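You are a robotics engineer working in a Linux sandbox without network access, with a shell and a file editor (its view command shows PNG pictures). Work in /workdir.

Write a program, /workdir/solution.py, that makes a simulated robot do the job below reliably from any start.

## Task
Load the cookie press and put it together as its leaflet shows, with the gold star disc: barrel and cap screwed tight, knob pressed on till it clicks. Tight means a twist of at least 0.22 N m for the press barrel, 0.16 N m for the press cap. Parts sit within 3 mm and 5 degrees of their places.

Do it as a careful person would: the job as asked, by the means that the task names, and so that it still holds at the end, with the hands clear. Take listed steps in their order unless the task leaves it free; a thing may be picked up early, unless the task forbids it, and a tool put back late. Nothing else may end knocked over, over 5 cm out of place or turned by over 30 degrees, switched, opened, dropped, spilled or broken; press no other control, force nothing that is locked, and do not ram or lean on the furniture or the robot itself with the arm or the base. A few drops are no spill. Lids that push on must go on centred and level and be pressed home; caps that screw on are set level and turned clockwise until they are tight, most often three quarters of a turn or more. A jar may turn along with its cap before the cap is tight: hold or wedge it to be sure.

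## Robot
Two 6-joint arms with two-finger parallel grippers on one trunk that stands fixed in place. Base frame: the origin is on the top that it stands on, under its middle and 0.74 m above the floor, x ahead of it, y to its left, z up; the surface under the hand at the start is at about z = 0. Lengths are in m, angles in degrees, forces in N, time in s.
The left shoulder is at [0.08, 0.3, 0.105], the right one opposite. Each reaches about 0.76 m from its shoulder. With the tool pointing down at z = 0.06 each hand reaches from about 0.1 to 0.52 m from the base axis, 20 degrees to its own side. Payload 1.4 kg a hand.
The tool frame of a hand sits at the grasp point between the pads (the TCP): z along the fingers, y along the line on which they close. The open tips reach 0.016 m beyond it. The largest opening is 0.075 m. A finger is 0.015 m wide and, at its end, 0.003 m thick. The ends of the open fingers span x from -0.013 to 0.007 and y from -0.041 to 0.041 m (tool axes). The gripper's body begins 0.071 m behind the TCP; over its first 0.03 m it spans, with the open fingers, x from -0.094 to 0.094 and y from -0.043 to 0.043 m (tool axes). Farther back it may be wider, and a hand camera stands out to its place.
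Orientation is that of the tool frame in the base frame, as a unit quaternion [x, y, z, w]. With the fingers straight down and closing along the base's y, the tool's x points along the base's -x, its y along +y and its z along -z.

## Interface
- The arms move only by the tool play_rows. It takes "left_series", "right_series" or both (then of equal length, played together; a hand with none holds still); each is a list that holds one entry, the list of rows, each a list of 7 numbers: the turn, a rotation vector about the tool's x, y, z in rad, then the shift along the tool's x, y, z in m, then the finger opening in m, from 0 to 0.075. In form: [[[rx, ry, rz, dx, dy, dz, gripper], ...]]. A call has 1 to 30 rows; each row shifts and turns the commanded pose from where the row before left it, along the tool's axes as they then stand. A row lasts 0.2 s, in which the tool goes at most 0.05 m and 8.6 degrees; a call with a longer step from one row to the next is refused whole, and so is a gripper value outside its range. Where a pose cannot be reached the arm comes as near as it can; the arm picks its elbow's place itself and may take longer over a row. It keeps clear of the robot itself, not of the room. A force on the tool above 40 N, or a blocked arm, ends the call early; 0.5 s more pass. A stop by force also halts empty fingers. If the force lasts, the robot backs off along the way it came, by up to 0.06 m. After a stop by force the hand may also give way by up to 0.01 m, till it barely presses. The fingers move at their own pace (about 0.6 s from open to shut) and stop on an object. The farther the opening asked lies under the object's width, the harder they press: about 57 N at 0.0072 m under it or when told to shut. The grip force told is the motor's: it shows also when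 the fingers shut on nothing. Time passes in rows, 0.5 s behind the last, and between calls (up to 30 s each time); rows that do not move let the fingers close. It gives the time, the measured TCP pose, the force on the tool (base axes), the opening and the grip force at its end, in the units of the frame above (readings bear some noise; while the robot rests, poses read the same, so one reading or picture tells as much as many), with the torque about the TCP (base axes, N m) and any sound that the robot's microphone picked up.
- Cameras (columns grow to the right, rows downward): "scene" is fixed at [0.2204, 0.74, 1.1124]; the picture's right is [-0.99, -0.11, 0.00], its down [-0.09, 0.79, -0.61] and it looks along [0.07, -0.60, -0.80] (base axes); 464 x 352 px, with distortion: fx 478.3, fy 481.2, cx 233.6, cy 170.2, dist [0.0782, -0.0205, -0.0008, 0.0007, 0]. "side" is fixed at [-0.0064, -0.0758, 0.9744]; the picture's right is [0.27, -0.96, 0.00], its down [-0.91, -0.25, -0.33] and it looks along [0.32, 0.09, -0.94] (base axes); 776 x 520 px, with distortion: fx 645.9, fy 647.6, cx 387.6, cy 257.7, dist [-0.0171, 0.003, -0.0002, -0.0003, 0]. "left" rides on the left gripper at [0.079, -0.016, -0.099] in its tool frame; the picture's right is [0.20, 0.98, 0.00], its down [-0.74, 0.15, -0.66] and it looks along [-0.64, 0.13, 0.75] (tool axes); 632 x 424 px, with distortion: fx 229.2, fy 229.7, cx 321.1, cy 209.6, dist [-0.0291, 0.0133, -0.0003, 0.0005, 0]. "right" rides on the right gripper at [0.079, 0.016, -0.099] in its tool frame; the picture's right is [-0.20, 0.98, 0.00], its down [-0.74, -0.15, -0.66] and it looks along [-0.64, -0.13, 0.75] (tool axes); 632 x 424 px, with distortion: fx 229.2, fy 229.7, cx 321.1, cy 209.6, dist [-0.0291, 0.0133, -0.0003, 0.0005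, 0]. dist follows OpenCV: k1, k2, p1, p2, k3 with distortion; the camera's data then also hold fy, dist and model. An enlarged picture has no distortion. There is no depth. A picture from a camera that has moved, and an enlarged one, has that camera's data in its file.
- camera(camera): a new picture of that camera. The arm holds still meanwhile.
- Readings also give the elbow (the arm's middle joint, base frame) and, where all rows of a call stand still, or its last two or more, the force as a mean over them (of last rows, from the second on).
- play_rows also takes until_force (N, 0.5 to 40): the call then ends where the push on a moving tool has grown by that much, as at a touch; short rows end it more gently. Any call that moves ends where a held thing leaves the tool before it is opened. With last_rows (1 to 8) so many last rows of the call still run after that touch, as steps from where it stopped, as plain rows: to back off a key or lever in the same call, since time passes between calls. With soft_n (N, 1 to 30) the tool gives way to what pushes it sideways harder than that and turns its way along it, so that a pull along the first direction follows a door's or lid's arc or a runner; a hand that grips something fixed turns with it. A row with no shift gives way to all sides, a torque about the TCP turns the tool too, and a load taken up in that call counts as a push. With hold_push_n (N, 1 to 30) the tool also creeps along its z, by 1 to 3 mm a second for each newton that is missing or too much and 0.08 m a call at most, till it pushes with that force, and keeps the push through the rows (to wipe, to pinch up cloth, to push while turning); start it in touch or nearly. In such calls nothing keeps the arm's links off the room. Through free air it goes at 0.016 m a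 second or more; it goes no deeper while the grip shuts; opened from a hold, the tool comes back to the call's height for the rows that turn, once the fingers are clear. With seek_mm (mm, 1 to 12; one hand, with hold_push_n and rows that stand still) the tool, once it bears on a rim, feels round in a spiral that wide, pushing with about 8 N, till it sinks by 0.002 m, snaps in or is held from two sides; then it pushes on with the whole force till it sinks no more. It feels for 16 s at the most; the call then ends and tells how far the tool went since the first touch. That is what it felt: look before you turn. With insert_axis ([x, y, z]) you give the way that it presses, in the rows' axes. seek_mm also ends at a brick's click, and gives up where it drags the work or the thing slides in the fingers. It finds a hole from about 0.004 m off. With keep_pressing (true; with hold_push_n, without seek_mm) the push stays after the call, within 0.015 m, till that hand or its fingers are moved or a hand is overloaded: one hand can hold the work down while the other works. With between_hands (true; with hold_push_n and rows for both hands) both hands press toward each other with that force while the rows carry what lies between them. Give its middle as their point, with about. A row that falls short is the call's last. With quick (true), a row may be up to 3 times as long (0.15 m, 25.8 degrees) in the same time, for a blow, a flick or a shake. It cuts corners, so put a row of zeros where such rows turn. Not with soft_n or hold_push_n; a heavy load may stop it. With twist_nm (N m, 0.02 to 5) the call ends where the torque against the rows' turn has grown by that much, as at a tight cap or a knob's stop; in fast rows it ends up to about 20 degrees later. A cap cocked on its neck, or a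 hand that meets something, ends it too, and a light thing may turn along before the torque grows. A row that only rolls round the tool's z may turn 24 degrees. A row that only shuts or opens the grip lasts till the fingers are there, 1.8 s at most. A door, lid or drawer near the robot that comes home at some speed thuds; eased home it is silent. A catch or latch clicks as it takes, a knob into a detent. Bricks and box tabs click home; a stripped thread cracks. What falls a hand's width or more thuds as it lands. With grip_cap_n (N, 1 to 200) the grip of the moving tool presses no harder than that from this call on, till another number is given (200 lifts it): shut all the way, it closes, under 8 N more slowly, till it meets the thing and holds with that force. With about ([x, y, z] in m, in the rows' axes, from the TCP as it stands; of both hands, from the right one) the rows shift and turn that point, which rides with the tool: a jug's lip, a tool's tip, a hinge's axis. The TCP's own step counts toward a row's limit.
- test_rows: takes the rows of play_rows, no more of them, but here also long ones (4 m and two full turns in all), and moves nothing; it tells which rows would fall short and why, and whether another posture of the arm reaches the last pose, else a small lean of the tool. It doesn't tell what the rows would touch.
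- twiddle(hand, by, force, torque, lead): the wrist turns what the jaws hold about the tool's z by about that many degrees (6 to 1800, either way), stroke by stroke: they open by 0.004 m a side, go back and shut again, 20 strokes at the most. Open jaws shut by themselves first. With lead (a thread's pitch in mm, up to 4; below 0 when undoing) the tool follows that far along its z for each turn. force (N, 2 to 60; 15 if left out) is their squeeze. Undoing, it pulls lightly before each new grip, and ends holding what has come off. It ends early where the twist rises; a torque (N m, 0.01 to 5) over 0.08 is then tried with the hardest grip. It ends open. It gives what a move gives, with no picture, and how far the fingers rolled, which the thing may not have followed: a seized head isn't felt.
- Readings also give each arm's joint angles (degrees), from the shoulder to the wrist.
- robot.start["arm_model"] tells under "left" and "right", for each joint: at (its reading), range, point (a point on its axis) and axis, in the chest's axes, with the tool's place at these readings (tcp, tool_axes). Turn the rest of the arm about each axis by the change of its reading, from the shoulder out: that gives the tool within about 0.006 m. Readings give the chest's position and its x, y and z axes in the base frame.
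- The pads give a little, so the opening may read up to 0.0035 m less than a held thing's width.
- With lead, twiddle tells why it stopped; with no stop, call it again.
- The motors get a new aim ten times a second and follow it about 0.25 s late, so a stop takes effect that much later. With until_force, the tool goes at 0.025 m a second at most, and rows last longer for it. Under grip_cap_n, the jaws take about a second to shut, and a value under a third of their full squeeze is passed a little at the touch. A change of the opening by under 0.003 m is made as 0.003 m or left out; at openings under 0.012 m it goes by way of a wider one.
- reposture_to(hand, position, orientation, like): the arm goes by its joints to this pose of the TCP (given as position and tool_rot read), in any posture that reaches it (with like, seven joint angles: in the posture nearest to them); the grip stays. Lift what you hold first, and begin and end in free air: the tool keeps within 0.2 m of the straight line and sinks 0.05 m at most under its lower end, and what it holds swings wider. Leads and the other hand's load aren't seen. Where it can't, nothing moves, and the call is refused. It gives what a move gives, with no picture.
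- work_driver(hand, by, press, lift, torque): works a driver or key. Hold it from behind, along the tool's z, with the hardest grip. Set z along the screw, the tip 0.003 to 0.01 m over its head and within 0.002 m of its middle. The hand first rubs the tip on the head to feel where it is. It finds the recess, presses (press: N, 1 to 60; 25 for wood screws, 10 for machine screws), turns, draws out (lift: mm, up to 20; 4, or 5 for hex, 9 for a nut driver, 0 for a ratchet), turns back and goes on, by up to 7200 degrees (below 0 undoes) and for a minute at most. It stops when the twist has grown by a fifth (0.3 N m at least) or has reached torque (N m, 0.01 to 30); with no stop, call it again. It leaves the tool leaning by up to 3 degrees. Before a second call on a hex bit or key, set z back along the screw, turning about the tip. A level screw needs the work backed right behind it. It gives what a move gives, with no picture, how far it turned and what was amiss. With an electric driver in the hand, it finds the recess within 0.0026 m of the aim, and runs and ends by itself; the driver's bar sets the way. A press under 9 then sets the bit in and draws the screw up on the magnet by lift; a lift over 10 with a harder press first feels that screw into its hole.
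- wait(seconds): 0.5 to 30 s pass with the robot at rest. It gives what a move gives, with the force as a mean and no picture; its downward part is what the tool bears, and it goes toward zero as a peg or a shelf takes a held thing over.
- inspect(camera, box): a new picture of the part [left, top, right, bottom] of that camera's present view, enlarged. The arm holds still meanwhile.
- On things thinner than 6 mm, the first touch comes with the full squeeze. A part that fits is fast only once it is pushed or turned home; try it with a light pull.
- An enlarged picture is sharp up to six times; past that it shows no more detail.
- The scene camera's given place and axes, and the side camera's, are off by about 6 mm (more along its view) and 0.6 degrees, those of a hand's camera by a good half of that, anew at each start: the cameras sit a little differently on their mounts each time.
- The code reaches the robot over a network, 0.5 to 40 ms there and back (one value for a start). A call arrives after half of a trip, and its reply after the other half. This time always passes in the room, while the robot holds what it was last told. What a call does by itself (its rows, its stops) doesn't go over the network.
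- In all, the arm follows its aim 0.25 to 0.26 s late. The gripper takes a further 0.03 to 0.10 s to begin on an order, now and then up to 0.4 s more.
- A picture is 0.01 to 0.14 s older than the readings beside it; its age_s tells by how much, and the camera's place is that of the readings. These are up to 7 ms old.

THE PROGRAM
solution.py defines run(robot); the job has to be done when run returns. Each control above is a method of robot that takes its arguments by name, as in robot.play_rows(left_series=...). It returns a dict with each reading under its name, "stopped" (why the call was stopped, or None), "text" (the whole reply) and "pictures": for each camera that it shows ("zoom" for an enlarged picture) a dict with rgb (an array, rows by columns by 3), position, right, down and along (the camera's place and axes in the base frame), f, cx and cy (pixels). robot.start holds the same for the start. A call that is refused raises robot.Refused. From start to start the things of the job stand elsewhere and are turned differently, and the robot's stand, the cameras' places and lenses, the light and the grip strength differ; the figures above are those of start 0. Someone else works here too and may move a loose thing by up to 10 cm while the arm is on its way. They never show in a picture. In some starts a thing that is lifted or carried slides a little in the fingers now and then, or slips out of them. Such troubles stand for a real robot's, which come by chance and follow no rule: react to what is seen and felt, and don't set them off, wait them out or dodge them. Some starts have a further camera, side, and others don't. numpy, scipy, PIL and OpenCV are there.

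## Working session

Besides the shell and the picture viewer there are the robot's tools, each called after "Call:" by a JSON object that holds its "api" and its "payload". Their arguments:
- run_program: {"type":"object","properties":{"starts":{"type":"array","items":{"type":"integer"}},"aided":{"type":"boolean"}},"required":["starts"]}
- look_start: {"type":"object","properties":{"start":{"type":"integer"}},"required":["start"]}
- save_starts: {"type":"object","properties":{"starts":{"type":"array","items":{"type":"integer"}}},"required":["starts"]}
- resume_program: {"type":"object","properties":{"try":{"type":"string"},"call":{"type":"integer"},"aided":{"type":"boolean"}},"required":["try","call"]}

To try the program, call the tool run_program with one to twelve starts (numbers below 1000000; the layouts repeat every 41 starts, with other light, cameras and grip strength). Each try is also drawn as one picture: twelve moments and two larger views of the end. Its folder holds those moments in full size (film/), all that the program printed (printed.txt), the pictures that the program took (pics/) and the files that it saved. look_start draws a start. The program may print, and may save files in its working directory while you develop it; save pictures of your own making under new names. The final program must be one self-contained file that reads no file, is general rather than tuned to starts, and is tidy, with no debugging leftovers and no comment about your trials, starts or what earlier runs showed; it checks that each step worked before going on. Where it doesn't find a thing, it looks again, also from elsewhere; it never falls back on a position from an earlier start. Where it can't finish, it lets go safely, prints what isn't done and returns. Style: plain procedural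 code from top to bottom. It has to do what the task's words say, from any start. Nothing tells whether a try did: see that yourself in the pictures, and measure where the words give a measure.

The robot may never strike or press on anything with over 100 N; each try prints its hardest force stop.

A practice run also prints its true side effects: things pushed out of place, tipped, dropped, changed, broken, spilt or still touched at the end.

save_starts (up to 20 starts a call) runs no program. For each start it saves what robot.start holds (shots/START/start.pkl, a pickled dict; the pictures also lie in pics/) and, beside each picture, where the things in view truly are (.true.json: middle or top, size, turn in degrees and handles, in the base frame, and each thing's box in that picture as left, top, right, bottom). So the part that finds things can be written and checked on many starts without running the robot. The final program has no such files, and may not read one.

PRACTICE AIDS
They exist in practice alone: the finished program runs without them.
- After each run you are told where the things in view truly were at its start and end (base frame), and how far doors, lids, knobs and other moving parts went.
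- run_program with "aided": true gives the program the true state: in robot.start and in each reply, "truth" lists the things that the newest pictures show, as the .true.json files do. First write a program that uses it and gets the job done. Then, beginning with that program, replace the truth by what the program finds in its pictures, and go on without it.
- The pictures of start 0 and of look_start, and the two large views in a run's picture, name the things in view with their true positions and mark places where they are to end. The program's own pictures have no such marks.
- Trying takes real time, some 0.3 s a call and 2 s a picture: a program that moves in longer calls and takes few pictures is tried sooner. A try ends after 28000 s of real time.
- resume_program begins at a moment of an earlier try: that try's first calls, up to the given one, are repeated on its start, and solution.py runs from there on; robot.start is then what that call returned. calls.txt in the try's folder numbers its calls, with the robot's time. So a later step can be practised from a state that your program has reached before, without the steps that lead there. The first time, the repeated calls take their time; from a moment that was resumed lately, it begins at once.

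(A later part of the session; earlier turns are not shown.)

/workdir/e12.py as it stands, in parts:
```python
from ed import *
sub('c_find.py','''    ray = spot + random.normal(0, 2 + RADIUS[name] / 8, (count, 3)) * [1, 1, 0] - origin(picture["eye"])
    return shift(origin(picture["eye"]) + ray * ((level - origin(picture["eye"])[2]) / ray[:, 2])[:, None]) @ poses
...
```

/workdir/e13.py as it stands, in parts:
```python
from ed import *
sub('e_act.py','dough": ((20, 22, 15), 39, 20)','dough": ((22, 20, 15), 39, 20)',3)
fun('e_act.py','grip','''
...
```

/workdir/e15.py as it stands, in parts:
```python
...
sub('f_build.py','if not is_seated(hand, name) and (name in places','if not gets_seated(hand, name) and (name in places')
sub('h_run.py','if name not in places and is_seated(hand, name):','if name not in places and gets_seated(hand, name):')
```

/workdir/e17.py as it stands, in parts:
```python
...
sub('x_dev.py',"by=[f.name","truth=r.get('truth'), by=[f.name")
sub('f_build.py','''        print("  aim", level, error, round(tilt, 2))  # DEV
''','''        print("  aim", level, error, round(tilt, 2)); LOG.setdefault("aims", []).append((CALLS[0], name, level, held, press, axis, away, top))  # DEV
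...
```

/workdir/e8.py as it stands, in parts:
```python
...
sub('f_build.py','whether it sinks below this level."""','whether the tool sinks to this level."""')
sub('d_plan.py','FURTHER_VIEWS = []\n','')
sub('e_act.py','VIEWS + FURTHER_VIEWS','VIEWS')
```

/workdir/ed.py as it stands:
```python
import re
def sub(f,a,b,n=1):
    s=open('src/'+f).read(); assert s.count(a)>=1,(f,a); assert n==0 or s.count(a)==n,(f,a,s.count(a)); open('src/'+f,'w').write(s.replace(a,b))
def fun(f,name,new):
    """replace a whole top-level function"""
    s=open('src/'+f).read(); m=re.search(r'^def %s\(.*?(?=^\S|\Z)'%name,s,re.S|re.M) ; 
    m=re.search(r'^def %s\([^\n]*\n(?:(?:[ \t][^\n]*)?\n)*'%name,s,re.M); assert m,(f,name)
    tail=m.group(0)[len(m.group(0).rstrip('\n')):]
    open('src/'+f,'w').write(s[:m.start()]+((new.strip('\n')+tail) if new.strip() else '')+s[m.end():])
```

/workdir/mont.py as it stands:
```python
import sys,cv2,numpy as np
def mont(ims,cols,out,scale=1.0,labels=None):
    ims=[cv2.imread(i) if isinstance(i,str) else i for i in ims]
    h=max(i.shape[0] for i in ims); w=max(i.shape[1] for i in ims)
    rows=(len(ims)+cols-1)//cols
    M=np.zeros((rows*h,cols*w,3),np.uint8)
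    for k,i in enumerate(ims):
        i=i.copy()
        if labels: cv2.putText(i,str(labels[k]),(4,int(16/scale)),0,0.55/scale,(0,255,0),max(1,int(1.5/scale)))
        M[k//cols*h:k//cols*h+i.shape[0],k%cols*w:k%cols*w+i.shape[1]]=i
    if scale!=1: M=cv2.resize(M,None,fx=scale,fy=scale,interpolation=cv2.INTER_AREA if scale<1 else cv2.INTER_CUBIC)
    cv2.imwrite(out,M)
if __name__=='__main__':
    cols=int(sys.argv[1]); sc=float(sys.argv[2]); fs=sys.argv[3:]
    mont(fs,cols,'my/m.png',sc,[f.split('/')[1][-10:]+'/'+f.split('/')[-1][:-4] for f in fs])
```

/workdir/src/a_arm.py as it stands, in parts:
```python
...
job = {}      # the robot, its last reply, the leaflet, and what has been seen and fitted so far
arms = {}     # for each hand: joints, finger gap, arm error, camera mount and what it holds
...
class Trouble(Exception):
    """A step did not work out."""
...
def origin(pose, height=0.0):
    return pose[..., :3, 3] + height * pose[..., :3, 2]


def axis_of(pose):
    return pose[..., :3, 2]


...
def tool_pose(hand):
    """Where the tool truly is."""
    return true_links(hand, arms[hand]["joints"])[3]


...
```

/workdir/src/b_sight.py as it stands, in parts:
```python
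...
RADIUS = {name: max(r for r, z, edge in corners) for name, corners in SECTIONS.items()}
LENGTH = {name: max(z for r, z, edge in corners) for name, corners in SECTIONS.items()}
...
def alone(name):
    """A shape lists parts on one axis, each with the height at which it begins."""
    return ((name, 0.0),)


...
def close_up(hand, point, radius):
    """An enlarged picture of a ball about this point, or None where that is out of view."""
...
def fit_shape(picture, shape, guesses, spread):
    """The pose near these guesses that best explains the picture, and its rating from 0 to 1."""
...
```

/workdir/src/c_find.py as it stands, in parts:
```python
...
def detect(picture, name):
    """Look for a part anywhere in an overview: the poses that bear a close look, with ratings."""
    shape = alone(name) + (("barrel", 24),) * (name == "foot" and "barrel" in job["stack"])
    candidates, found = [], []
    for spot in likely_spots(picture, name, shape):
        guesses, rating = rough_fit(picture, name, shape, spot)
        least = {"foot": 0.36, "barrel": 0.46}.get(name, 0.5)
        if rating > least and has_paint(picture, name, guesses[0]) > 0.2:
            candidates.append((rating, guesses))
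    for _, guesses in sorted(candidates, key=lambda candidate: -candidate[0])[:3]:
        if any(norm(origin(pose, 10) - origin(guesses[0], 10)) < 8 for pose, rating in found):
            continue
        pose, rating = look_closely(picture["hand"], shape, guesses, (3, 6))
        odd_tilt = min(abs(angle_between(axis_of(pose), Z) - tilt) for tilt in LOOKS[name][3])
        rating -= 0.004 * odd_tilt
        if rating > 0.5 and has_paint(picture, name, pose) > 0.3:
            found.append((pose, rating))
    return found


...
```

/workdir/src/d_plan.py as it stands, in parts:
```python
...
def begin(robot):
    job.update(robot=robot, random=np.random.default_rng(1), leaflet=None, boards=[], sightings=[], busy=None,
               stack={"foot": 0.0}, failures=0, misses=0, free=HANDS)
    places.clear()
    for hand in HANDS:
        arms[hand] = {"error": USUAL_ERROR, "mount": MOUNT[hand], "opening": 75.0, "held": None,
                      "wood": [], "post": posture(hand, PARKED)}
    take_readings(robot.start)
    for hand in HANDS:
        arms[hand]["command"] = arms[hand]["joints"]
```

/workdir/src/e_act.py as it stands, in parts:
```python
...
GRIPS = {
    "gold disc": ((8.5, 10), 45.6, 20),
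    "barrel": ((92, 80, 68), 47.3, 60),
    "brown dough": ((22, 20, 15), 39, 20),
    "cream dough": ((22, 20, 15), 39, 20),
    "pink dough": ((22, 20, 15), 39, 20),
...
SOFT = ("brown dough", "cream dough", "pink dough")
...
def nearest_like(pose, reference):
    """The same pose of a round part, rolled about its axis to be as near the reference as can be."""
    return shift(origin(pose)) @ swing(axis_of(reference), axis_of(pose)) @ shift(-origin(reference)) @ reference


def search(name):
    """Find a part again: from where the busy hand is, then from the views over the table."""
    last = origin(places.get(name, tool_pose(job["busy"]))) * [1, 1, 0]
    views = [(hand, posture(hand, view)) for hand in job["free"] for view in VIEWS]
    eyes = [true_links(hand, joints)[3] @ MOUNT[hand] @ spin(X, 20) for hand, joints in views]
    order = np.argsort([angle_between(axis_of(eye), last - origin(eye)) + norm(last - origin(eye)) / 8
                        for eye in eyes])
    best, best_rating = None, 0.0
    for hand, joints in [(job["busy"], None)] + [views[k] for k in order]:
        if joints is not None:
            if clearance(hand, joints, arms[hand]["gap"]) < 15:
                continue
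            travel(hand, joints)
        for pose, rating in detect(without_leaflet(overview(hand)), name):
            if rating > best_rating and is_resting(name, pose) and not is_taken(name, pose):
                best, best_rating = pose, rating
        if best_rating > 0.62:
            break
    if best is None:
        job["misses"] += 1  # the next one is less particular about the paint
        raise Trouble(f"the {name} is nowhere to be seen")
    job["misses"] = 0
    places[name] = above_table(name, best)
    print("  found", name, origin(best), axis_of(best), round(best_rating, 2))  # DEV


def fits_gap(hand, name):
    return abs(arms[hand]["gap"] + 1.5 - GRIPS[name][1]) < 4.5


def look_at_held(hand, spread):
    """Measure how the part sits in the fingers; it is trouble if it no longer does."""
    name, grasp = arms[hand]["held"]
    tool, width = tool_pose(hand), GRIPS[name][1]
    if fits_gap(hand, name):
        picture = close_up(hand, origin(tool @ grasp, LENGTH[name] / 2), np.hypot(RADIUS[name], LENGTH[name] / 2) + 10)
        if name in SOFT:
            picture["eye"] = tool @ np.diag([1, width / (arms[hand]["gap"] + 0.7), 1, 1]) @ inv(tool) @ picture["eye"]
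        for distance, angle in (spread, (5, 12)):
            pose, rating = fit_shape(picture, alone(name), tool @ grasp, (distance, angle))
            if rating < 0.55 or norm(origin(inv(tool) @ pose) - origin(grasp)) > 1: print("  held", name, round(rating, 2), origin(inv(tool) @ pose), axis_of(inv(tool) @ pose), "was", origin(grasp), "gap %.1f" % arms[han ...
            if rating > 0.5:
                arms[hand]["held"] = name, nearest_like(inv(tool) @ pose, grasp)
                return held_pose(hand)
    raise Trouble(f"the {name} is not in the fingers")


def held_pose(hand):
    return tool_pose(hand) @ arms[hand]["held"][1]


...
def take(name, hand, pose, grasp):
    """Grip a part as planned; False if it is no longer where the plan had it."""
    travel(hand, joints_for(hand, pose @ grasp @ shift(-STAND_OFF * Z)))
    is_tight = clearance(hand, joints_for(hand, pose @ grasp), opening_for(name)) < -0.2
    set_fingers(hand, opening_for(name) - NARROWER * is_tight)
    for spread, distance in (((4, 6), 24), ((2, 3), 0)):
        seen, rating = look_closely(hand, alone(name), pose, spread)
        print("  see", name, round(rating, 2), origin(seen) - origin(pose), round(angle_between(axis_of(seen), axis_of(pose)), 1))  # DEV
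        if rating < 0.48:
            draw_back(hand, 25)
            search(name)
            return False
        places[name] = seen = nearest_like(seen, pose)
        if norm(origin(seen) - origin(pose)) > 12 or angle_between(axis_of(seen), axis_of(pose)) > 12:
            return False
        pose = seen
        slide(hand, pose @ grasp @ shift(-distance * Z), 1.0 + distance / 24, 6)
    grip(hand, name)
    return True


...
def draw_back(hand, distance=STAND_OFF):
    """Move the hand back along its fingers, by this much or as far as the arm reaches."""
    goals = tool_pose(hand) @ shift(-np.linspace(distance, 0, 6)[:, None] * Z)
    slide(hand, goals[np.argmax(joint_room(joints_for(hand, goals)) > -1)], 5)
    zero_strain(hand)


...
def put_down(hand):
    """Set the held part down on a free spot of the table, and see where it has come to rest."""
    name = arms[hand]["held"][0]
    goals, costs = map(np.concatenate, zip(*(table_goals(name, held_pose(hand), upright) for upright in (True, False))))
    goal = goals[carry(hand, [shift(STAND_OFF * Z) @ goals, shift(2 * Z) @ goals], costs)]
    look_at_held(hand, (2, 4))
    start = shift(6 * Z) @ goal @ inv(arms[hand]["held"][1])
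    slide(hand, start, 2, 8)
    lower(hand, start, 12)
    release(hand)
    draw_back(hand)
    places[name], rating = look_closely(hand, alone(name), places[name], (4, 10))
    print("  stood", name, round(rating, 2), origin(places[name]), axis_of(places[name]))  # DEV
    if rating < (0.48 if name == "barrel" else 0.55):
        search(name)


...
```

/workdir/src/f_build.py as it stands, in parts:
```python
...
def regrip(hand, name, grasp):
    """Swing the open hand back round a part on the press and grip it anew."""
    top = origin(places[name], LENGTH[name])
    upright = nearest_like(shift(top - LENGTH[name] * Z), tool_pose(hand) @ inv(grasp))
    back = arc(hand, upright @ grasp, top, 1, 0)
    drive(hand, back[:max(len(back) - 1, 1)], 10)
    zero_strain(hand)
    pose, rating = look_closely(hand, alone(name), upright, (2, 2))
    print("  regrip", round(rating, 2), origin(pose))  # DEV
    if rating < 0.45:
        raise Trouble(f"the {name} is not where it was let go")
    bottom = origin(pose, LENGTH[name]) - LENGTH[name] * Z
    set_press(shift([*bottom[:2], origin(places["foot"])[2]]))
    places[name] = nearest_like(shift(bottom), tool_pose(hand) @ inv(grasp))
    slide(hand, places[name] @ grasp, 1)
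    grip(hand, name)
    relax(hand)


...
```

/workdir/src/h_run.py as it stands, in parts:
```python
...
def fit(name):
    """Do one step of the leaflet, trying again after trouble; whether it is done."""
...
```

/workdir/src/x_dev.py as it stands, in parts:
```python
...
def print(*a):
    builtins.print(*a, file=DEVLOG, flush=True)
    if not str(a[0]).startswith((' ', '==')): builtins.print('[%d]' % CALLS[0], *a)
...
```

```bash
cd /workdir; cat t58.py; python3 t58.py 041 042 043 044 056 064; cat src/b_sight.py
```

```text
import re,glob,numpy as np,sys
S={}
for f in sum([glob.glob('runs/%s_*/dev.txt'%a) for a in sys.argv[1:]],[]):
    for l in open(f):
        m=re.match(r'  (see|held|stood|press|regrip|found) ?([a-z ]*?) (\d\.\d+) ',l)
        if m: S.setdefault((m[1],m[2] if 'dough' not in m[2] else m[2][:2]),[]).append((float(m[3]),f.split('/')[1][1:3]+'_'+f.split('start')[1].split('/')[0]))
for k,v in sorted(S.items()):
    v.sort(); print('%s %s'%k,len(v),'median',v[len(v)//2][0],'low',' '.join('%.2f(%s)'%a for a in v[:5]))
held barrel 72 median 0.63 low 0.49(56_46) 0.49(64_63) 0.49(64_63) 0.49(64_63) 0.49(64_63)
held br 24 median 0.7 low 0.27(44_25) 0.32(44_25) 0.32(44_25) 0.39(44_25) 0.39(44_25)
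held cap 15 median 0.86 low 0.77(43_17) 0.81(41_11) 0.81(64_52) 0.82(42_12) 0.82(43_17)
held collar 8 median 0.85 low 0.80(42_12) 0.81(42_9) 0.81(64_41) 0.84(41_11) 0.85(56_46)
held cr 11 median 0.76 low 0.67(42_12) 0.68(44_27) 0.71(64_41) 0.73(44_29) 0.75(42_13)
held gold disc 31 median 0.89 low 0.80(64_60) 0.82(42_13) 0.82(56_66) 0.82(56_66) 0.83(43_24)
held knob 39 median 0.71 low 0.61(41_45) 0.64(41_45) 0.66(42_12) 0.66(43_21) 0.66(56_66)
held pi 16 median 0.77 low 0.20(44_29) 0.32(44_29) 0.34(44_29) 0.43(44_29) 0.64(64_60)
held plunger 33 median 0.79 low 0.38(44_30) 0.67(43_21) 0.72(41_57) 0.77(42_14) 0.78(42_13)
press cap 482 median 0.67 low 0.51(41_64) 0.52(43_17) 0.54(41_64) 0.54(41_64) 0.54(43_17)
press foot 366 median 0.71 low 0.05(56_66) 0.07(56_66) 0.28(56_66) 0.31(44_29) 0.32(56_66)
press mouth 744 median 0.71 low 0.42(44_25) 0.46(44_25) 0.56(41_44) 0.57(44_30) 0.57(44_30)
regrip  323 median 0.68 low 0.51(56_66) 0.56(42_10) 0.56(42_10) 0.57(42_10) 0.57(42_10)
see barrel 195 median 0.61 low 0.18(64_60) 0.21(56_46) 0.37(43_24) 0.41(64_63) 0.41(64_63)
see br 73 median 0.78 low 0.23(42_13) 0.57(43_24) 0.62(44_25) 0.64(43_24) 0.65(44_25)
see cap 67 median 0.88 low 0.26(41_44) 0.81(43_24) 0.82(41_11) 0.82(41_45) 0.83(41_64)
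see collar 68 median 0.88 low 0.01(44_26) 0.45(56_41) 0.73(41_6) 0.78(41_6) 0.79(43_21)
see cr 66 median 0.78 low 0.65(42_12) 0.67(42_12) 0.69(56_70) 0.70(56_70) 0.71(41_44)
see gold disc 80 median 0.82 low 0.30(44_27) 0.41(41_45) 0.72(43_20) 0.74(42_8) 0.77(41_44)
see knob 92 median 0.73 low 0.62(56_41) 0.62(64_41) 0.64(43_21) 0.64(44_27) 0.65(43_17)
see pi 72 median 0.77 low 0.61(44_29) 0.61(44_29) 0.62(44_29) 0.64(43_22) 0.64(44_29)
see plunger 66 median 0.8 low 0.72(64_68) 0.73(42_10) 0.73(42_10) 0.73(64_68) 0.74(56_46)
stood barrel 42 median 0.65 low 0.54(43_24) 0.56(43_17) 0.56(64_60) 0.56(64_63) 0.58(56_66)
stood gold disc 1 median 0.83 low 0.83(56_66)
stood knob 12 median 0.79 low 0.72(56_66) 0.73(41_44) 0.77(41_57) 0.77(42_12) 0.79(41_6)


# ---------------------------------------------------------------- the parts

# Sections through the round parts: radius, height, and whether that corner shows as an edge.
DISC = [(0, 0, 0), (22.8, 0, 1), (22.8, 4, 1), (0, 4, 0)]
DOUGH = [(0, 0, 0), (17.6, 0, 1), (19.5, 2, 1), (19.5, 22, 1), (17.6, 24, 1), (0, 24, 0)]
SECTIONS = {
    "foot": [(36, 0, 0), (40, 0, 1), (40, 2.9, 0), (41, 2.9, 1), (41, 7, 1), (29.8, 21.5, 0),
             (29.45, 34, 1), (25.95, 34, 1), (24.6, 32.6, 1), (24.6, 20, 1), (18.9, 20, 1),
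             (18.9, 15.8, 1)],
    "gold disc": DISC, "silver disc": DISC, "black disc": DISC,
    "barrel": [(20.7, 0, 1), (23.8, 0, 1), (23.8, 11.3, 1), (26.5, 11.5, 1), (26.5, 22, 1),
               (23.5, 22, 1), (23.5, 93, 0), (23.8, 93, 1), (23.8, 105, 1), (22, 105, 1),
               (20.7, 103.7, 1), (20.7, 93, 1), (23.4, 93, 0), (23.4, 11.3, 0), (20.7, 11.3, 1)],
    "brown dough": DOUGH, "cream dough": DOUGH, "pink dough": DOUGH,
    "plunger": [(0, 0, 0), (20, 0, 1), (20, 10.2, 1), (5.42, 10.2, 1), (5.42, 72, 1),
                (3.7, 72, 0), (3.7, 83, 1), (0, 83, 0)],
    "cap": [(24, 0, 1), (27.8, 0, 0), (28.45, 0.6, 1), (28.45, 15.2, 1), (27.8, 16, 1),
            (7.6, 16, 1), (6.06, 14.5, 1), (6.06, 11.6, 1), (7.6, 10, 1), (24, 10, 0)],
    "collar": [(7.6, 0, 1), (12.3, 0, 1), (13, 0.7, 1), (13, 13.3, 1), (12.3, 14, 1),
               (7.6, 14, 1), (6.1, 12.5, 1), (6.1, 1.5, 1)],
    "knob": [(4.1, 0, 1), (10.92, 0, 1), (10.92, 10.6, 1), (18.87, 15.4, 1), (18.87, 24.8, 1),
             (14.5, 28, 0), (8, 29.4, 0), (0, 30, 0), (0, 12, 0), (4.1, 12, 0)],
    "mouth": [(20.7, 0, 1), (23.8, 0, 1), (23.8, 12, 1), (22, 12, 1), (20.7, 10.7, 1)],
    "rod": [(0, 0, 0), (5.42, 0, 0), (5.42, 20, 1), (3.7, 20, 0), (3.7, 31, 1), (0, 31, 0)],
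}
RADIUS = {name: max(r for r, z, edge in corners) for name, corners in SECTIONS.items()}
LENGTH = {name: max(z for r, z, edge in corners) for name, corners in SECTIONS.items()}

# The edges of a finger that the hand's camera sees, in the tool frame with y from the pad.
FINGER = np.array([(7.2, 21.9, -49.4), (7.4, 6.4, -12.8), (6.9, 1.9, 14.3), (6.2, -0.6, 14.6),
                   (-5.5, -0.8, 13.3), (-45.7, 1.4, -31.0)])


def alone(name):
    """A shape lists parts on one axis, each with the height at which it begins."""
    return ((name, 0.0),)


def extent(shape):
    """The lowest and the highest point of a shape on its axis, and its radius."""
    return (min(height for name, height in shape),
            max(height + LENGTH[name] for name, height in shape),
            max(RADIUS[name] for name, height in shape))


def lowest_point(name, poses):
    corners = np.array(SECTIONS[name])
    upward = axis_of(poses)[..., 2:]
    drop = corners[:, 1] * upward - corners[:, 0] * np.sqrt(np.maximum(1 - upward ** 2, 0))
    return origin(poses)[..., 2] + drop.min(axis=-1)


@lru_cache(maxsize=50)
def solid_of(shape):
    """The inside of a shape, as a map over height and radius in quarters of a mm."""
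    solid = np.zeros((1000, 200), np.uint8)
    for name, height in shape:
        corners = np.array(SECTIONS[name])[:, :2] + [0, height + 2]
        cv2.fillPoly(solid, [np.int32(corners * 64)], 1, shift=4)
    return cv2.erode(solid, np.ones((3, 3), np.uint8)) > 0


@lru_cache(maxsize=3000)
def contour(shape, out, up, step, pieces=None):
    """Points on a shape's rims and sides as seen from (out, 0, up): place, direction, visible."""
    samples = []
    for name, height in pieces or shape:
        corners = np.array(SECTIONS[name], float) + [0, height, 0]
        for (r, z, edge), (dr, dz, _) in zip(corners, np.roll(corners, -1, axis=0) - corners):
            count = max(8, int(2 * np.pi * r / step)) if edge else 0
            for turn in (np.arange(count) + 0.5) * 360 / max(count, 1):
                samples.append((r, z, turn, 0, 1, 0, 1))
            if dz > 0.5 and r > 0:
                graze = (dz * r + dr * (up - z)) / (dz * max(out, 1e-3))
                turn = np.degrees(np.arccos(np.clip(graze, -1, 1)))
                count = max(1, int(np.hypot(dr, dz) / step))
                samples += [(r + share * dr, z + share * dz, sign * turn, dr, 0, dz, abs(graze) < 1)
                            for share in (np.arange(count) + 0.5) / count for sign in (1, -1)]
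    r, z, turn, dr, around, dz, visible = np.array(samples).T
    c, s = cos(turn), sin(turn)
    points = np.c_[r * c, r * s, z]
    directions = unit(np.c_[dr * c - around * s, dr * s + around * c, dz])
    steps = np.r_[np.arange(0.7, 10, 0.7), np.arange(10, 110, 1.5)]
    rays = points[:, None] + unit([out, 0, up] - points)[:, None] * steps[:, None]
    row = np.clip(4 * rays[..., 2] + 8.5, 0, 999).astype(int)
    column = np.clip(4 * norm(rays[..., :2], axis=-1) + 0.5, 0, 199).astype(int)
    return points, directions, (visible > 0) & ~solid_of(shape)[row, column].any(axis=1)


def facing(poses, eye):
    """The same poses, rolled about their axes so that x points to the eye's side."""
    seen = origin(inv(poses) @ eye)
    return poses @ spin(Z, atan(seen[..., 1], seen[..., 0])), norm(seen[..., :2], axis=-1), seen[..., 2]


# ---------------------------------------------------------------- pictures

WHOLE_VIEW = (0, 0, 632, 424)
FOCAL, CENTRE = 229.0, np.array([321.0, 210.0])
DIRECTIONS = 12


def eye_pose(hand):
    return tool_pose(hand) @ arms[hand]["mount"]


def project(picture, points):
    seen = apply(inv(picture["eye"]), points)
    return picture["centre"] + picture["focal"] * seen[..., :2] / np.maximum(seen[..., 2:], 1)


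def pixel_values(image, pixels, outside):
    column, row = np.moveaxis(np.rint(pixels).astype(int), -1, 0)
    inside = (column >= 0) & (row >= 0) & (column < image.shape[1]) & (row < image.shape[0])
    return np.where(inside, image[row * inside, column * inside], outside)


def cover(picture, points):
    """Mark what lies behind the hull of these points as hidden."""
    hull = cv2.convexHull(np.int32(np.clip(project(picture, points), -9999, 9999)))
    cv2.fillConvexPoly(picture["open"], hull, 0)
    cv2.polylines(picture["open"], [hull], True, 0, int(picture["focal"] / 100) + 2)


def take_picture(hand, box=WHOLE_VIEW):
    shot = job["robot"].inspect(camera=hand, box=[int(side) for side in box])["pictures"]["zoom"]
    rgb = np.float32(shot["rgb"])
    picture = {"hand": hand, "rgb": rgb, "tone": np.sqrt(rgb + 8), "eye": eye_pose(hand),
               "focal": shot["f"], "centre": np.array([shot["cx"], shot["cy"]]),
               "open": np.ones(rgb.shape[:2], np.uint8)}
    tool, half = tool_pose(hand), arms[hand]["gap"] / 2
    for side in (1, -1):
        for piece in ([*FINGER[1:5], (7.4, 0, -13), (-30, 6, -13), (-30, 0, -13)],
                      [*FINGER[:2], (7.4, 0, -13), (7, 0, -58), (-30, 6, -13), (-30, 0, -13),
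                       (-94, 0, -58), (-94, 20, -58)]):
            cover(picture, apply(tool, (np.array(piece) + half * Y) * [1, side, 1]))
    cover(picture, apply(tool, np.array([(x, y, z) for x in (2, -94) for y in (-44, 44)
                                         for z in (-66, -90)])))
    return picture


def close_up(hand, point, radius):
    """An enlarged picture of a ball about this point, or None where that is out of view."""
    seen = apply(inv(eye_pose(hand)), point[None])[0]
    middle = CENTRE + FOCAL * seen[:2] / max(seen[2], 1)
    if np.any(middle < 0) or np.any(middle > WHOLE_VIEW[2:]):
        return None
    half = max(FOCAL * radius * norm(seen) / seen[2] ** 2, 32)
    return take_picture(hand, np.clip(np.r_[middle - half, middle + half], 0, WHOLE_VIEW[2:] * 2))


def edge_distances(picture):
    """For each direction, a map of the distance to the nearest edge that runs that way."""
    if "distances" not in picture:
        tone = cv2.GaussianBlur(picture["tone"], (0, 0), 0.8 + picture["focal"] / 2000)
        slope = cv2.Sobel(tone, -1, 1, 0) + 1j * cv2.Sobel(tone, -1, 0, 1)
        slope = 100 * np.sqrt((slope ** 2).sum(axis=2))
        faint = max(40, 2.5 * np.median(abs(slope)))
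        edges = cv2.Canny(np.int16(slope.real), np.int16(slope.imag), faint, 1.6 * faint,
                          L2gradient=True) > 0
        way = (np.angle(slope) / np.pi + 0.5) * DIRECTIONS
        maps = []
        for k in range(DIRECTIONS):
            along = abs((way - k + DIRECTIONS / 2) % DIRECTIONS - DIRECTIONS / 2) < 1.3
            maps.append(cv2.distanceTransform(np.uint8(~(edges & along)), cv2.DIST_L2, 3))
        picture["distances"] = np.where(picture["open"] > 0, np.minimum(maps, 999), np.nan)
    return picture["distances"]


def edge_support(picture, points, directions, width):
    """How well the picture bears out an edge at each point: 0 to 1, NaN where it is hidden."""
    maps = edge_distances(picture)
    pixels = project(picture, points)
    step = project(picture, points + 0.5 * directions) - pixels
    way = np.rint(np.arctan2(step[..., 1], step[..., 0]) / np.pi * DIRECTIONS).astype(int)
    column, row = np.moveaxis(np.rint(pixels).astype(int), -1, 0)
    inside = (column >= 0) & (row >= 0) & (column < maps.shape[2]) & (row < maps.shape[1])
    distance = np.where(inside, maps[way % DIRECTIONS, row * inside, column * inside], np.nan)
    return 1 / (1 + (distance / width) ** 2)


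def rate_poses(picture, shape, poses, width, step, pieces=None):
    """The share of a shape's contour that shows in the picture, for many poses at once."""
    low, high, radius = extent(shape)
    middle = (low + high) / 2
    poses, out, up = facing(poses, picture["eye"])
    away = 1.3 ** round(np.log(np.median(np.hypot(out, up - middle))) / np.log(1.3))
    rises, which = np.unique(4 * np.rint(atan(up - middle, out) / 4), return_inverse=True)
    ratings = np.zeros(len(poses))
    for k, rise in enumerate(rises):
        points, directions, visible = contour(shape, away * cos(rise), middle + away * sin(rise), step, pieces)
        group = poses[which == k]
        support = edge_support(picture, apply(group, points[visible]),
                               directions[visible] @ np.swapaxes(group[:, :3, :3], 1, 2), width)
        ratings[which == k] = np.nan_to_num(support, nan=0.35).sum(axis=1) / max(visible.sum(), 1)
    return ratings


def scatter(poses, pivot, count, distance, angle):
    """Random poses about these, turned about the point at the pivot's height on their axes."""
    poses = np.repeat(poses.reshape(-1, 4, 4), count, axis=0)
    noise = job["random"].normal(size=(2, len(poses), 3))
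    noise[:, ::count] = 0
    return (shift(noise[0] * distance) @ poses @ shift(pivot * Z) @ spin(noise[1] * angle)
            @ shift(-pivot * Z))


def edge_equations(picture, points, directions, pivot, width):
    """Normal equations for the shift and turn that bring these edges onto the picture's."""
    pixels = project(picture, points)
    along = unit(project(picture, points + 0.1 * directions) - pixels)
    across = np.c_[-along[:, 1], along[:, 0]]
    blur = round(max(0.9, width / 4), 1)
    if blur not in picture:
        picture[blur] = cv2.GaussianBlur(picture["tone"], (0, 0), blur)
    pace = max(0.5, blur / 2)
    reach = int((2.5 * width + 1) / pace) + 2
    offsets = pace * np.arange(-reach, reach + 1)
    tones = 0
    for aside in (-1.5 * blur, 0, 1.5 * blur):
        grid = np.float32((pixels + aside * along)[:, None] + offsets[:, None] * across[:, None])
        tones += cv2.remap(picture[blur], grid, None, cv2.INTER_LINEAR, None, cv2.BORDER_REPLICATE)
    contrast = norm(tones[:, 2:] - tones[:, :-2], axis=2) * blur / pace / 2.4
    before, here, after = contrast[:, :-2], contrast[:, 1:-1], contrast[:, 2:]
    offsets = offsets[2:-2] + pace / 2 * (before - after) / np.minimum(before - 2 * here + after, -1e-6)
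    weights = ((here > before) & (here >= after)) * here ** 2 / (here ** 2 + 0.25)
    weights = weights * np.exp(-0.5 * (offsets / width) ** 2)
    best = np.arange(len(points)), weights.argmax(axis=1)
    in_view = pixel_values(picture["open"], pixels, 0)
    weight, offset = weights[best] * in_view, offsets[best] * (weights[best] > 0)
    pull = np.stack([((project(picture, points + 0.1 * way) - pixels) * across).sum(axis=1) * 10
                     for way in (X, Y, Z)], axis=1)
    slopes = np.c_[pull, np.radians(np.cross(points - pivot, pull))]
    trust = weight / max(width, 2.0) ** 2
    return (slopes.T * trust) @ slopes, slopes.T @ (trust * offset), weight.sum(), in_view.sum()


def polish(picture, shape, pose, expected, spread, widths=(3, 2, 1.2, 1.2)):
    """Fit a shape to the picture's edges; spread tells how far it may lie from what is expected."""
    low, high, radius = extent(shape)
    middle = (low + high) / 2
    prior = np.diag(1 / np.repeat(spread, 3) ** 2)
    for width in widths:
        pose, out, up = facing(pose, picture["eye"])
        points, directions, visible = contour(shape, float(out), float(up), min(1.5, radius / 14))
        for _ in range(3):
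            pivot = origin(pose, middle)
            matrix, vector, weight, in_view = edge_equations(
                picture, apply(pose, points[visible]), directions[visible] @ pose[:3, :3].T, pivot, width)
            astray = np.r_[pivot - origin(expected, middle), turn_of(swing(axis_of(expected), axis_of(pose)))]
            roll = np.r_[0, 0, 0, axis_of(pose)]
            step = np.linalg.solve(matrix + prior + 1e3 * np.outer(roll, roll), vector - prior @ astray)
            pose = shift(pivot + step[:3]) @ spin(step[3:]) @ shift(-pivot) @ pose
    return pose, weight / max(in_view, 0.6 * visible.sum())


def fit_shape(picture, shape, guesses, spread):
    """The pose near these guesses that best explains the picture, and its rating from 0 to 1."""
    low, high, radius = extent(shape)
    middle = (low + high) / 2
    guesses = guesses.reshape(-1, 4, 4)
    scale = picture["focal"] / max(apply(inv(picture["eye"]), origin(guesses, middle))[0, 2], 30)
    size = np.hypot(radius, high - middle)
    distance, angle = spread
    poses = scatter(guesses, middle, 1500 // len(guesses), distance, angle)
    for _ in range(7):
        slack = max(distance, np.radians(angle) * size / 2)
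        ratings = rate_poses(picture, shape, poses, max(1.2, slack * scale / 4), round(size / 7))
        poses = poses[np.argsort(-ratings)[:20]]
        best = poses[[0, 4, 12]]
        distance, angle = 0.6 * distance, 0.65 * angle
        poses = scatter(poses, middle, 30, distance, angle)
    if len(guesses) == 1:
        fits = [polish(picture, shape, pose, guesses[0], spread) for pose in (*best, guesses[0])]
    else:
        fits = [polish(picture, shape, pose, pose, spread) for pose in best]
    return max(fits, key=lambda fit: fit[1])


def calibrate_mount(hand):
    """Find how the camera sits on the hand from the outlines of the fingers."""
    views = []
    for opening in (75, 30, 0):
        set_fingers(hand, opening)
        picture = take_picture(hand, (160, 130, 480, 344))
        picture["open"][:], picture["eye"] = 1, MOUNT[hand]
        points, directions = [], []
        for side in (1, -1):
            corners = (FINGER + arms[hand]["gap"] / 2 * Y) * [1, side, 1]
            for k, count in enumerate((16, 12, 2, 4 * (opening > 60), 16 * (opening > 15))):
                run = corners[k + 1] - corners[k]
                points += [corners[k] + (share + 0.5) / count * run for share in range(count)]
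                directions += [unit(run)] * count
        views.append((picture, np.array(points), np.array(directions)))
    offsets = np.zeros((1, 3))
    for spread in (5, 2.5, 1.2, 0.6):
        offsets = np.repeat(offsets, 3000 // len(offsets), axis=0)
        offsets = offsets + spread * job["random"].normal(size=offsets.shape)
        support = sum(np.nansum(edge_support(picture, points - offsets[:, None], directions, 1 + spread),
                                axis=1) for picture, points, directions in views)
        offsets = offsets[np.argsort(-support)[:20]]
    prior = np.diag(1 / np.repeat([3.5, 0.3], 3) ** 2)
    pivot, astray = origin(MOUNT[hand]), np.r_[offsets[0], 0, 0, 0]
    for width in np.repeat([4, 2, 1.2], 4):
        arms[hand]["mount"] = shift(pivot + astray[:3]) @ spin(astray[3:]) @ shift(-pivot) @ MOUNT[hand]
        matrix, vector = prior.copy(), -prior @ astray
        for picture, points, directions in views:
            picture["eye"] = arms[hand]["mount"]
            equations = edge_equations(picture, points, directions, pivot, width)
            matrix, vector = matrix + equations[0], vector - equations[1]
        astray += np.linalg.solve(matrix, vector)
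```

```bash
cd /workdir; cp -r src src_064; cat > e1.py <<'EOF'
from ed import *
fun('e_act.py','look_at_held','''
def least_rating(name):
    """What a close look at a part must rate at: less for the clear barrel, and less after doubts."""
    return (0.44 if name == "barrel" else 0.48) - 0.03 * min(job["doubts"], 3)


def look_at_held(hand, spread):
    """Measure how the part sits in the fingers; it is trouble if it no longer does.
    The fingers shut all the way when a hard part is lost, but not when dough is."""
    name, grasp = arms[hand]["held"]
    tool, fits = tool_pose(hand), []
    if not fits_gap(hand, name):
        raise Trouble(f"the {name} is not in the fingers")
    picture = close_up(hand, origin(tool @ grasp, LENGTH[name] / 2), np.hypot(RADIUS[name], LENGTH[name] / 2) + 10)
    if name in SOFT:
        squashed = np.diag([1, GRIPS[name][1] / (arms[hand]["gap"] + 0.7), 1, 1])
        picture["eye"] = tool @ squashed @ inv(tool) @ picture["eye"]
    for distance, angle in (spread, (5, 12), (8, 25)):
        fits.append(fit_shape(picture, alone(name), tool @ grasp, (distance, angle)))
        pose, rating = max(fits, key=lambda fit: fit[1])
        if rating < 0.55 or norm(origin(inv(tool) @ pose) - origin(grasp)) > 1: print("  held", name, round(rating, 2), origin(inv(tool) @ pose), axis_of(inv(tool) @ pose), "was", origin(grasp), "gap %.1f" % arms[hand]["gap"])  # DEV
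        if rating > least_rating(name) + 0.03:
            break
    if name in SOFT and rating < 0.5:
        raise Trouble(f"the {name} is not in the fingers")
    if rating > 0.36:
        arms[hand]["held"] = name, nearest_like(inv(tool) @ pose, grasp)
    return held_pose(hand)
''')
sub('e_act.py','''        if rating < 0.48:
            draw_back(hand, 25)''','''        if rating < least_rating(name):
            job["doubts"] += 1
            draw_back(hand, 25)''')
sub('e_act.py','''if rating < (0.48 if name == "barrel" else 0.55):''','''if rating < least_rating(name) + 0.05:''')
sub('f_build.py','''    if rating < 0.45:
        raise Trouble(f"the {name} is not where it was let go")''','''    if rating < least_rating(name) - 0.04:
        raise Trouble(f"the {name} is not where it was let go")''')
sub('h_run.py','''    job["misses"] = 0
''','''    job.update(misses=0, doubts=0)
''')
sub('d_plan.py','failures=0, misses=0, free','failures=0, misses=0, doubts=0, free')
sub('c_find.py','''    candidates, found = [], []
''','''    candidates, found, lenience = [], [], 0.025 * min(job["misses"], 3)
''')
sub('c_find.py','''if rating > least and has_paint''','''if rating > least - lenience and has_paint''')
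sub('c_find.py','''        if rating > 0.5 and has_paint''','''        if rating > 0.5 - lenience and has_paint''')
sub('e_act.py','''# the next one is less particular about the paint''','''# the next search is less particular''')
EOF
python3 e1.py; sh mk.sh; grep -n "meet the robot" -B6 -A12 runs/064_start52/dev.txt | cut -c1-330
```

```text
79-  lower 11.2 [ -0.53  -0.37 -11.6 ] [ 0.15 -0.08  0.1  -0.08  0.01 -0.02] 1.0
80-  height cream dough [259.65 -51.19   0.41] rest 0.74 0.43 [0. 0.] part 0.80 0.38 [0.5 0. ]
81-== call 434 cream dough cpu 80
82-  plan pink dough ('right', [77.0, 39.0, 73.0, 43.0, -26.0, -46.0], 31, 22) 3.3 0
83-  see pink dough 0.75 [-1.75  1.04  3.04] 0.4
84-  see pink dough 0.78 [-0.45  0.23  0.45] 0.1
85:  [445] None | right hand out of reach, approached as far as the arm can: row 6 (row 6: the arm would meet the robot's body; short by 0.004 m and 0.0 degrees)
86-trouble: the right hand did not get there: out of reach
87-  plan pink dough ('right', [78.0, 39.0, 73.0, 43.0, -25.0, -46.0], 31, 22) 3.8 0
88-  see pink dough 0.77 [ 0.75 -0.05 -0.45] 0.1
89-  see pink dough 0.77 [-1.39  0.12  0.53] 0.1
90:  [459] None | right hand out of reach, approached as far as the arm can: row 1 (row 1: the arm would meet the robot's body; short by 0.005 m and 1.0 degrees)
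91:  [460] None | right hand out of reach, approached as far as the arm can: row 1 (row 1: the arm would meet the robot's body; short by 0.005 m and 1.0 degrees)
92:  [461] None | right hand out of reach, approached as far as the arm can: row 1 (row 1: the arm would meet the robot's body; short by 0.005 m and 1.0 degrees)
93:  [462] None | right hand out of reach, approached as far as the arm can: row 1 (row 1: the arm would meet the robot's body; short by 0.004 m and 0.0 degrees)
94:  [463] None | right hand out of reach, approached as far as the arm can: row 1 (row 1: the arm would meet the robot's body; short by 0.004 m and 0.0 degrees)
95:  [464] None | right hand out of reach, approached as far as the arm can: row 1 (row 1: the arm would meet the robot's body; short by 0.004 m and 0.0 degrees)
96-  [467] stopped in row 1 (right hand): the held thing left the tool; the commanded pose is now the measured one | stopped in row 1 (right hand): the held thing left the tool; the commanded pose is now the measured one
97-  held pink dough 0.74 [11.77 -0.34 31.42] [-0.52 -0.01 -0.86] was [11.35  1.07 31.14] gap 36.2
98-  press mouth 0.75 [260.95 -52.05   0.1 ] [0.31 0.44]
99-  aim 143 [ 0.08  1.65 -6.71] 0.31
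100-  press mouth 0.73 [259.51 -51.49  -0.17] [0.47 0.53]
101-  aim 143 [-0.7   1.59 -0.19] 0.21
102-  press mouth 0.73 [259.55 -51.49  -0.17] [0.46 0.53]
103-  aim 132 [ -1.8    0.2  -11.17] 0.2
104-  press mouth 0.7 [259.65 -51.41   0.05] [0.54 0.6 ]
105-  aim 132 [-0.29  0.64  0.27] 0.1
106-  lower 15.2 [ -0.77   0.05 -15.39] [ 0.09  0.11  0.29 -0.01  0.04  0.03] 0.0
107-  height pink dough [260.34 -52.1    0.52] rest 0.66 0.38 [0. 0.] part 0.67 0.31 [1. 0.]
```

```bash
cd /workdir; cat off.py
```

```text
# offline harness: fake robot that serves pictures from a collected survey
import os; os.environ['OMP_NUM_THREADS']='1'; os.environ['OPENBLAS_NUM_THREADS']='1'
import pickle,glob,sys,time,re
for f in sorted(glob.glob('/workdir/src/[a-w]_*.py')): exec(compile(open(f).read(),f,'exec'))
from mont import mont
cv2.setNumThreads(1)
np.set_printoptions(precision=2,suppress=True,linewidth=200)
TRUTH=pickle.load(open('/workdir/truth.pkl','rb'))
TRUTH[7]['plunger knob']=TRUTH[7].get('plunger knob')
TRUTH[23]['cookie press leaflet']=dict(centre=[.502,-.195,.133],yaw=-91,tilt=0)
TN={'foot':'cookie press foot','gold disc':'gold star disc','silver disc':'silver sun disc','black disc':'black cross disc','barrel':'press barrel','brown dough':'brown dough round','cream dough':'cream dough round','pink dough':'pink dough round','plunger':'press plunger','cap':'press cap','collar':'orange stop collar','knob':'plunger knob'}
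DATA={int(re.findall(r'start(\d+)',d)[0]):d for d in glob.glob('/workdir/runs/01[01]_start*/')}
class Fake:
    def __init__(s,n):
        s.L=pickle.load(open(DATA[n]+'log.pkl','rb')); s.F=sorted(glob.glob(DATA[n]+'pics/*zoom.png')); s.n=0
    def at(s,h,tag):
        s.i=[i for i,l in enumerate(s.L) if l['hand']==h and l['tag']==tag][0]; l=s.L[s.i]; arms[h].update(joints=l['q'],gap=l['gap']); s.mos=None
    def fing(s,h,g):
        s.i=[i for i,l in enumerate(s.L) if l['hand']==h and l['tag']=='fing'][(75,30,0).index(g)]; l=s.L[s.i]; arms[h].update(joints=l['q'],gap=l['gap'])
    def im(s,i): return cv2.imread(s.F[i])[:,:,::-1]
    def warp(s,i,f,cx,cy,size):
        l=s.L[i]; k=f/l['f']; M=np.array([[k,0,cx-k*l['cx']],[0,k,cy-k*l['cy']]])
        im=np.float32(s.im(i)); return cv2.warpAffine(im,M,size,flags=cv2.INTER_CUBIC,borderMode=cv2.BORDER_REPLICATE),cv2.warpAffine(np.ones(im.shape[:2],np.float32),M,size,borderValue=0)
    def inspect(s,camera,box):
        l=s.L[s.i]; s.n+=1
        if list(box)==l['box']: return {'pictures':{'zoom':dict(rgb=s.im(s.i),f=l['f'],cx=l['cx'],cy=l['cy'])}}
        if s.mos is None:
            g=(450,642,416,(1264,842)); w,_=s.warp(s.i,*g); acc=w*1e-3; ws=1e-3
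            for k in range(1,5):
                t,m=s.warp(s.i+k,*g); m=m[...,None]; t=t*((w*m).sum((0,1))/(t*m).sum((0,1))); acc=acc+t*m; ws=ws+m
            s.mos=acc/ws
        w,h=box[2]-box[0],box[3]-box[1]; k=min(632/w,424/h,3.5); f=229*k; cx=(321-box[0])*k; cy=(210-box[1])*k; z=f/450
        im=cv2.warpAffine(s.mos,np.array([[z,0,cx-z*642],[0,z,cy-z*416]]),(int(w*k),int(h*k)),flags=cv2.INTER_CUBIC,borderMode=cv2.BORDER_REPLICATE)
        return {'pictures':{'zoom':dict(rgb=np.uint8(np.clip(im,0,255)),f=f,cx=cx,cy=cy)}}
def set_fingers(h,g,force=0): job['robot'].fing(h,g)
def begin(n):
    pass
    job.clear(); places.clear(); job.update(robot=Fake(n),random=np.random.default_rng(0),sightings=[],leaflet=None,boards=[],stack={'foot':0})
    for h in HANDS: arms[h]=dict(opening=75,error=USUAL_ERROR.copy(),mount=MOUNT[h],held=None,wood=[])
    for h in HANDS: calibrate_mount(h)
def draw(pic,shape,pose,im=None,col=(0,255,0)):
    im=np.uint8(pic['rgb'][:,:,::-1]).copy() if im is None else im
    pose,out,up=facing(pose,pic['eye']); P,T,v=contour(shape,float(out),float(up),2.0)
    for p in project(pic,apply(pose,P[v])):
        if abs(p).max()<5000: cv2.circle(im,(int(p[0]*16),int(p[1]*16)),12,col,-1,cv2.LINE_AA,4)
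    return im
def tmid(n,name):
    t=TRUTH[n].get(TN[name]); return None if t is None else np.array(t['centre'])*1000
class Run:
    """the log of a real run"""
    def __init__(s,d):
        s.d=glob.glob(f'/workdir/runs/{d}/')[0]; L=pickle.load(open(s.d+'log.pkl','rb')); s.pics,s.plays,s.marks=L['pics'],L['plays'],L['marks']; s.F=sorted(glob.glob(s.d+'pics/*zoom.png'),key=lambda f:int(os.path.basename(f).split('_')[0])); s.F=s.F[len(s.F)-len(s.pics):]; s.n=int(re.findall(r'start(\d+)',s.d)[0])%41
    def state(s,k):
        j,a,p=pickle.loads(s.marks[k][2]); job.clear(); job.update(j,robot=s); arms.update(a); places.clear(); places.update(p)
    def inspect(s,camera,box):
        l=s.pics[s.i]; return {'pictures':{'zoom':dict(rgb=cv2.imread(s.F[s.i])[:,:,::-1],f=l['f'],cx=l['cx'],cy=l['cy'])}}
    def pic(s,i):
        s.i=i; l=s.pics[i]; arms[l['hand']].update(joints=l['q'],gap=l['gap'])
        return overview(l['hand']) if l['box']==list(WHOLE_VIEW) else take_picture(l['hand'])
    def wides(s): return [i for i,l in enumerate(s.pics) if l['box']==list(WHOLE_VIEW)]
def pose_of(r,h):
    T=shift(1000*np.array(r[h+'_position'])); T[:3,:3]=Rotation.from_quat(r[h+'_tool_rot']).as_matrix(); return T
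def jac(h,q):
    T=links(h,q)[3]; Ts=links(h,q+1e-3*np.eye(6))[3]
    return np.c_[(origin(Ts)-origin(T))/1000,np.radians(turn_of(Ts@inv(T)))].T/np.radians(1e-3)
def scat(x,y,label='',w=220,h=180):
    im=np.full((h,w,3),255,np.uint8); ok=np.isfinite(x)&np.isfinite(y); x,y=x[ok],y[ok]; a,b=abs(x).max()*1.1+1e-9,abs(y).max()*1.1+1e-9
    cv2.line(im,(0,h//2),(w,h//2),(200,)*3); cv2.line(im,(w//2,0),(w//2,h),(200,)*3); cv2.rectangle(im,(0,0),(w,h),(0,0,0))
    for k,(u,v) in enumerate(zip(x,y)): cv2.circle(im,(int(w/2*(1+u/a)),int(h/2*(1-v/b))),2,(int(255*(1-k/len(x))),0,int(255*k/len(x))),-1)
    cv2.putText(im,'%s x%.2f y%.2f'%(label,a,b),(3,12),0,0.4,(0,0,0)); return im
def scene(n):
    """places from the truth, with the press built up to the collar"""
    job.clear(); places.clear(); T=TRUTH[n]; job.update(free=HANDS,random=np.random.default_rng(0),boards=[],failures=0,busy=None,stack={'foot':0,'barrel':24,'plunger':96,'cap':119,'collar':135})
    for h in HANDS: arms[h]=dict(opening=75,gap=75,error=USUAL_ERROR.copy(),mount=MOUNT[h],held=None,post=posture(h,PARKED),joints=posture(h,PARKED))
    t=T['cookie press leaflet']; job['leaflet']=shift(np.array(t['centre'])*[1000,1000,0])@spin(Z,t['yaw']+90)@shift(-96.5*X)@spin(Y,28)
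    for b in ('dough board','press parts board'):
        if T.get(b): job['boards'].append(shift(np.array(T[b]['centre'])*[1000,1000,0])@spin(Z,T[b]['yaw']+90))
    for k in ('silver disc','black disc','knob','foot'):
        if tmid(n,k) is not None: places[k]=shift(tmid(n,k)-LENGTH[k]/2*Z)
    set_press(places['foot'])
```

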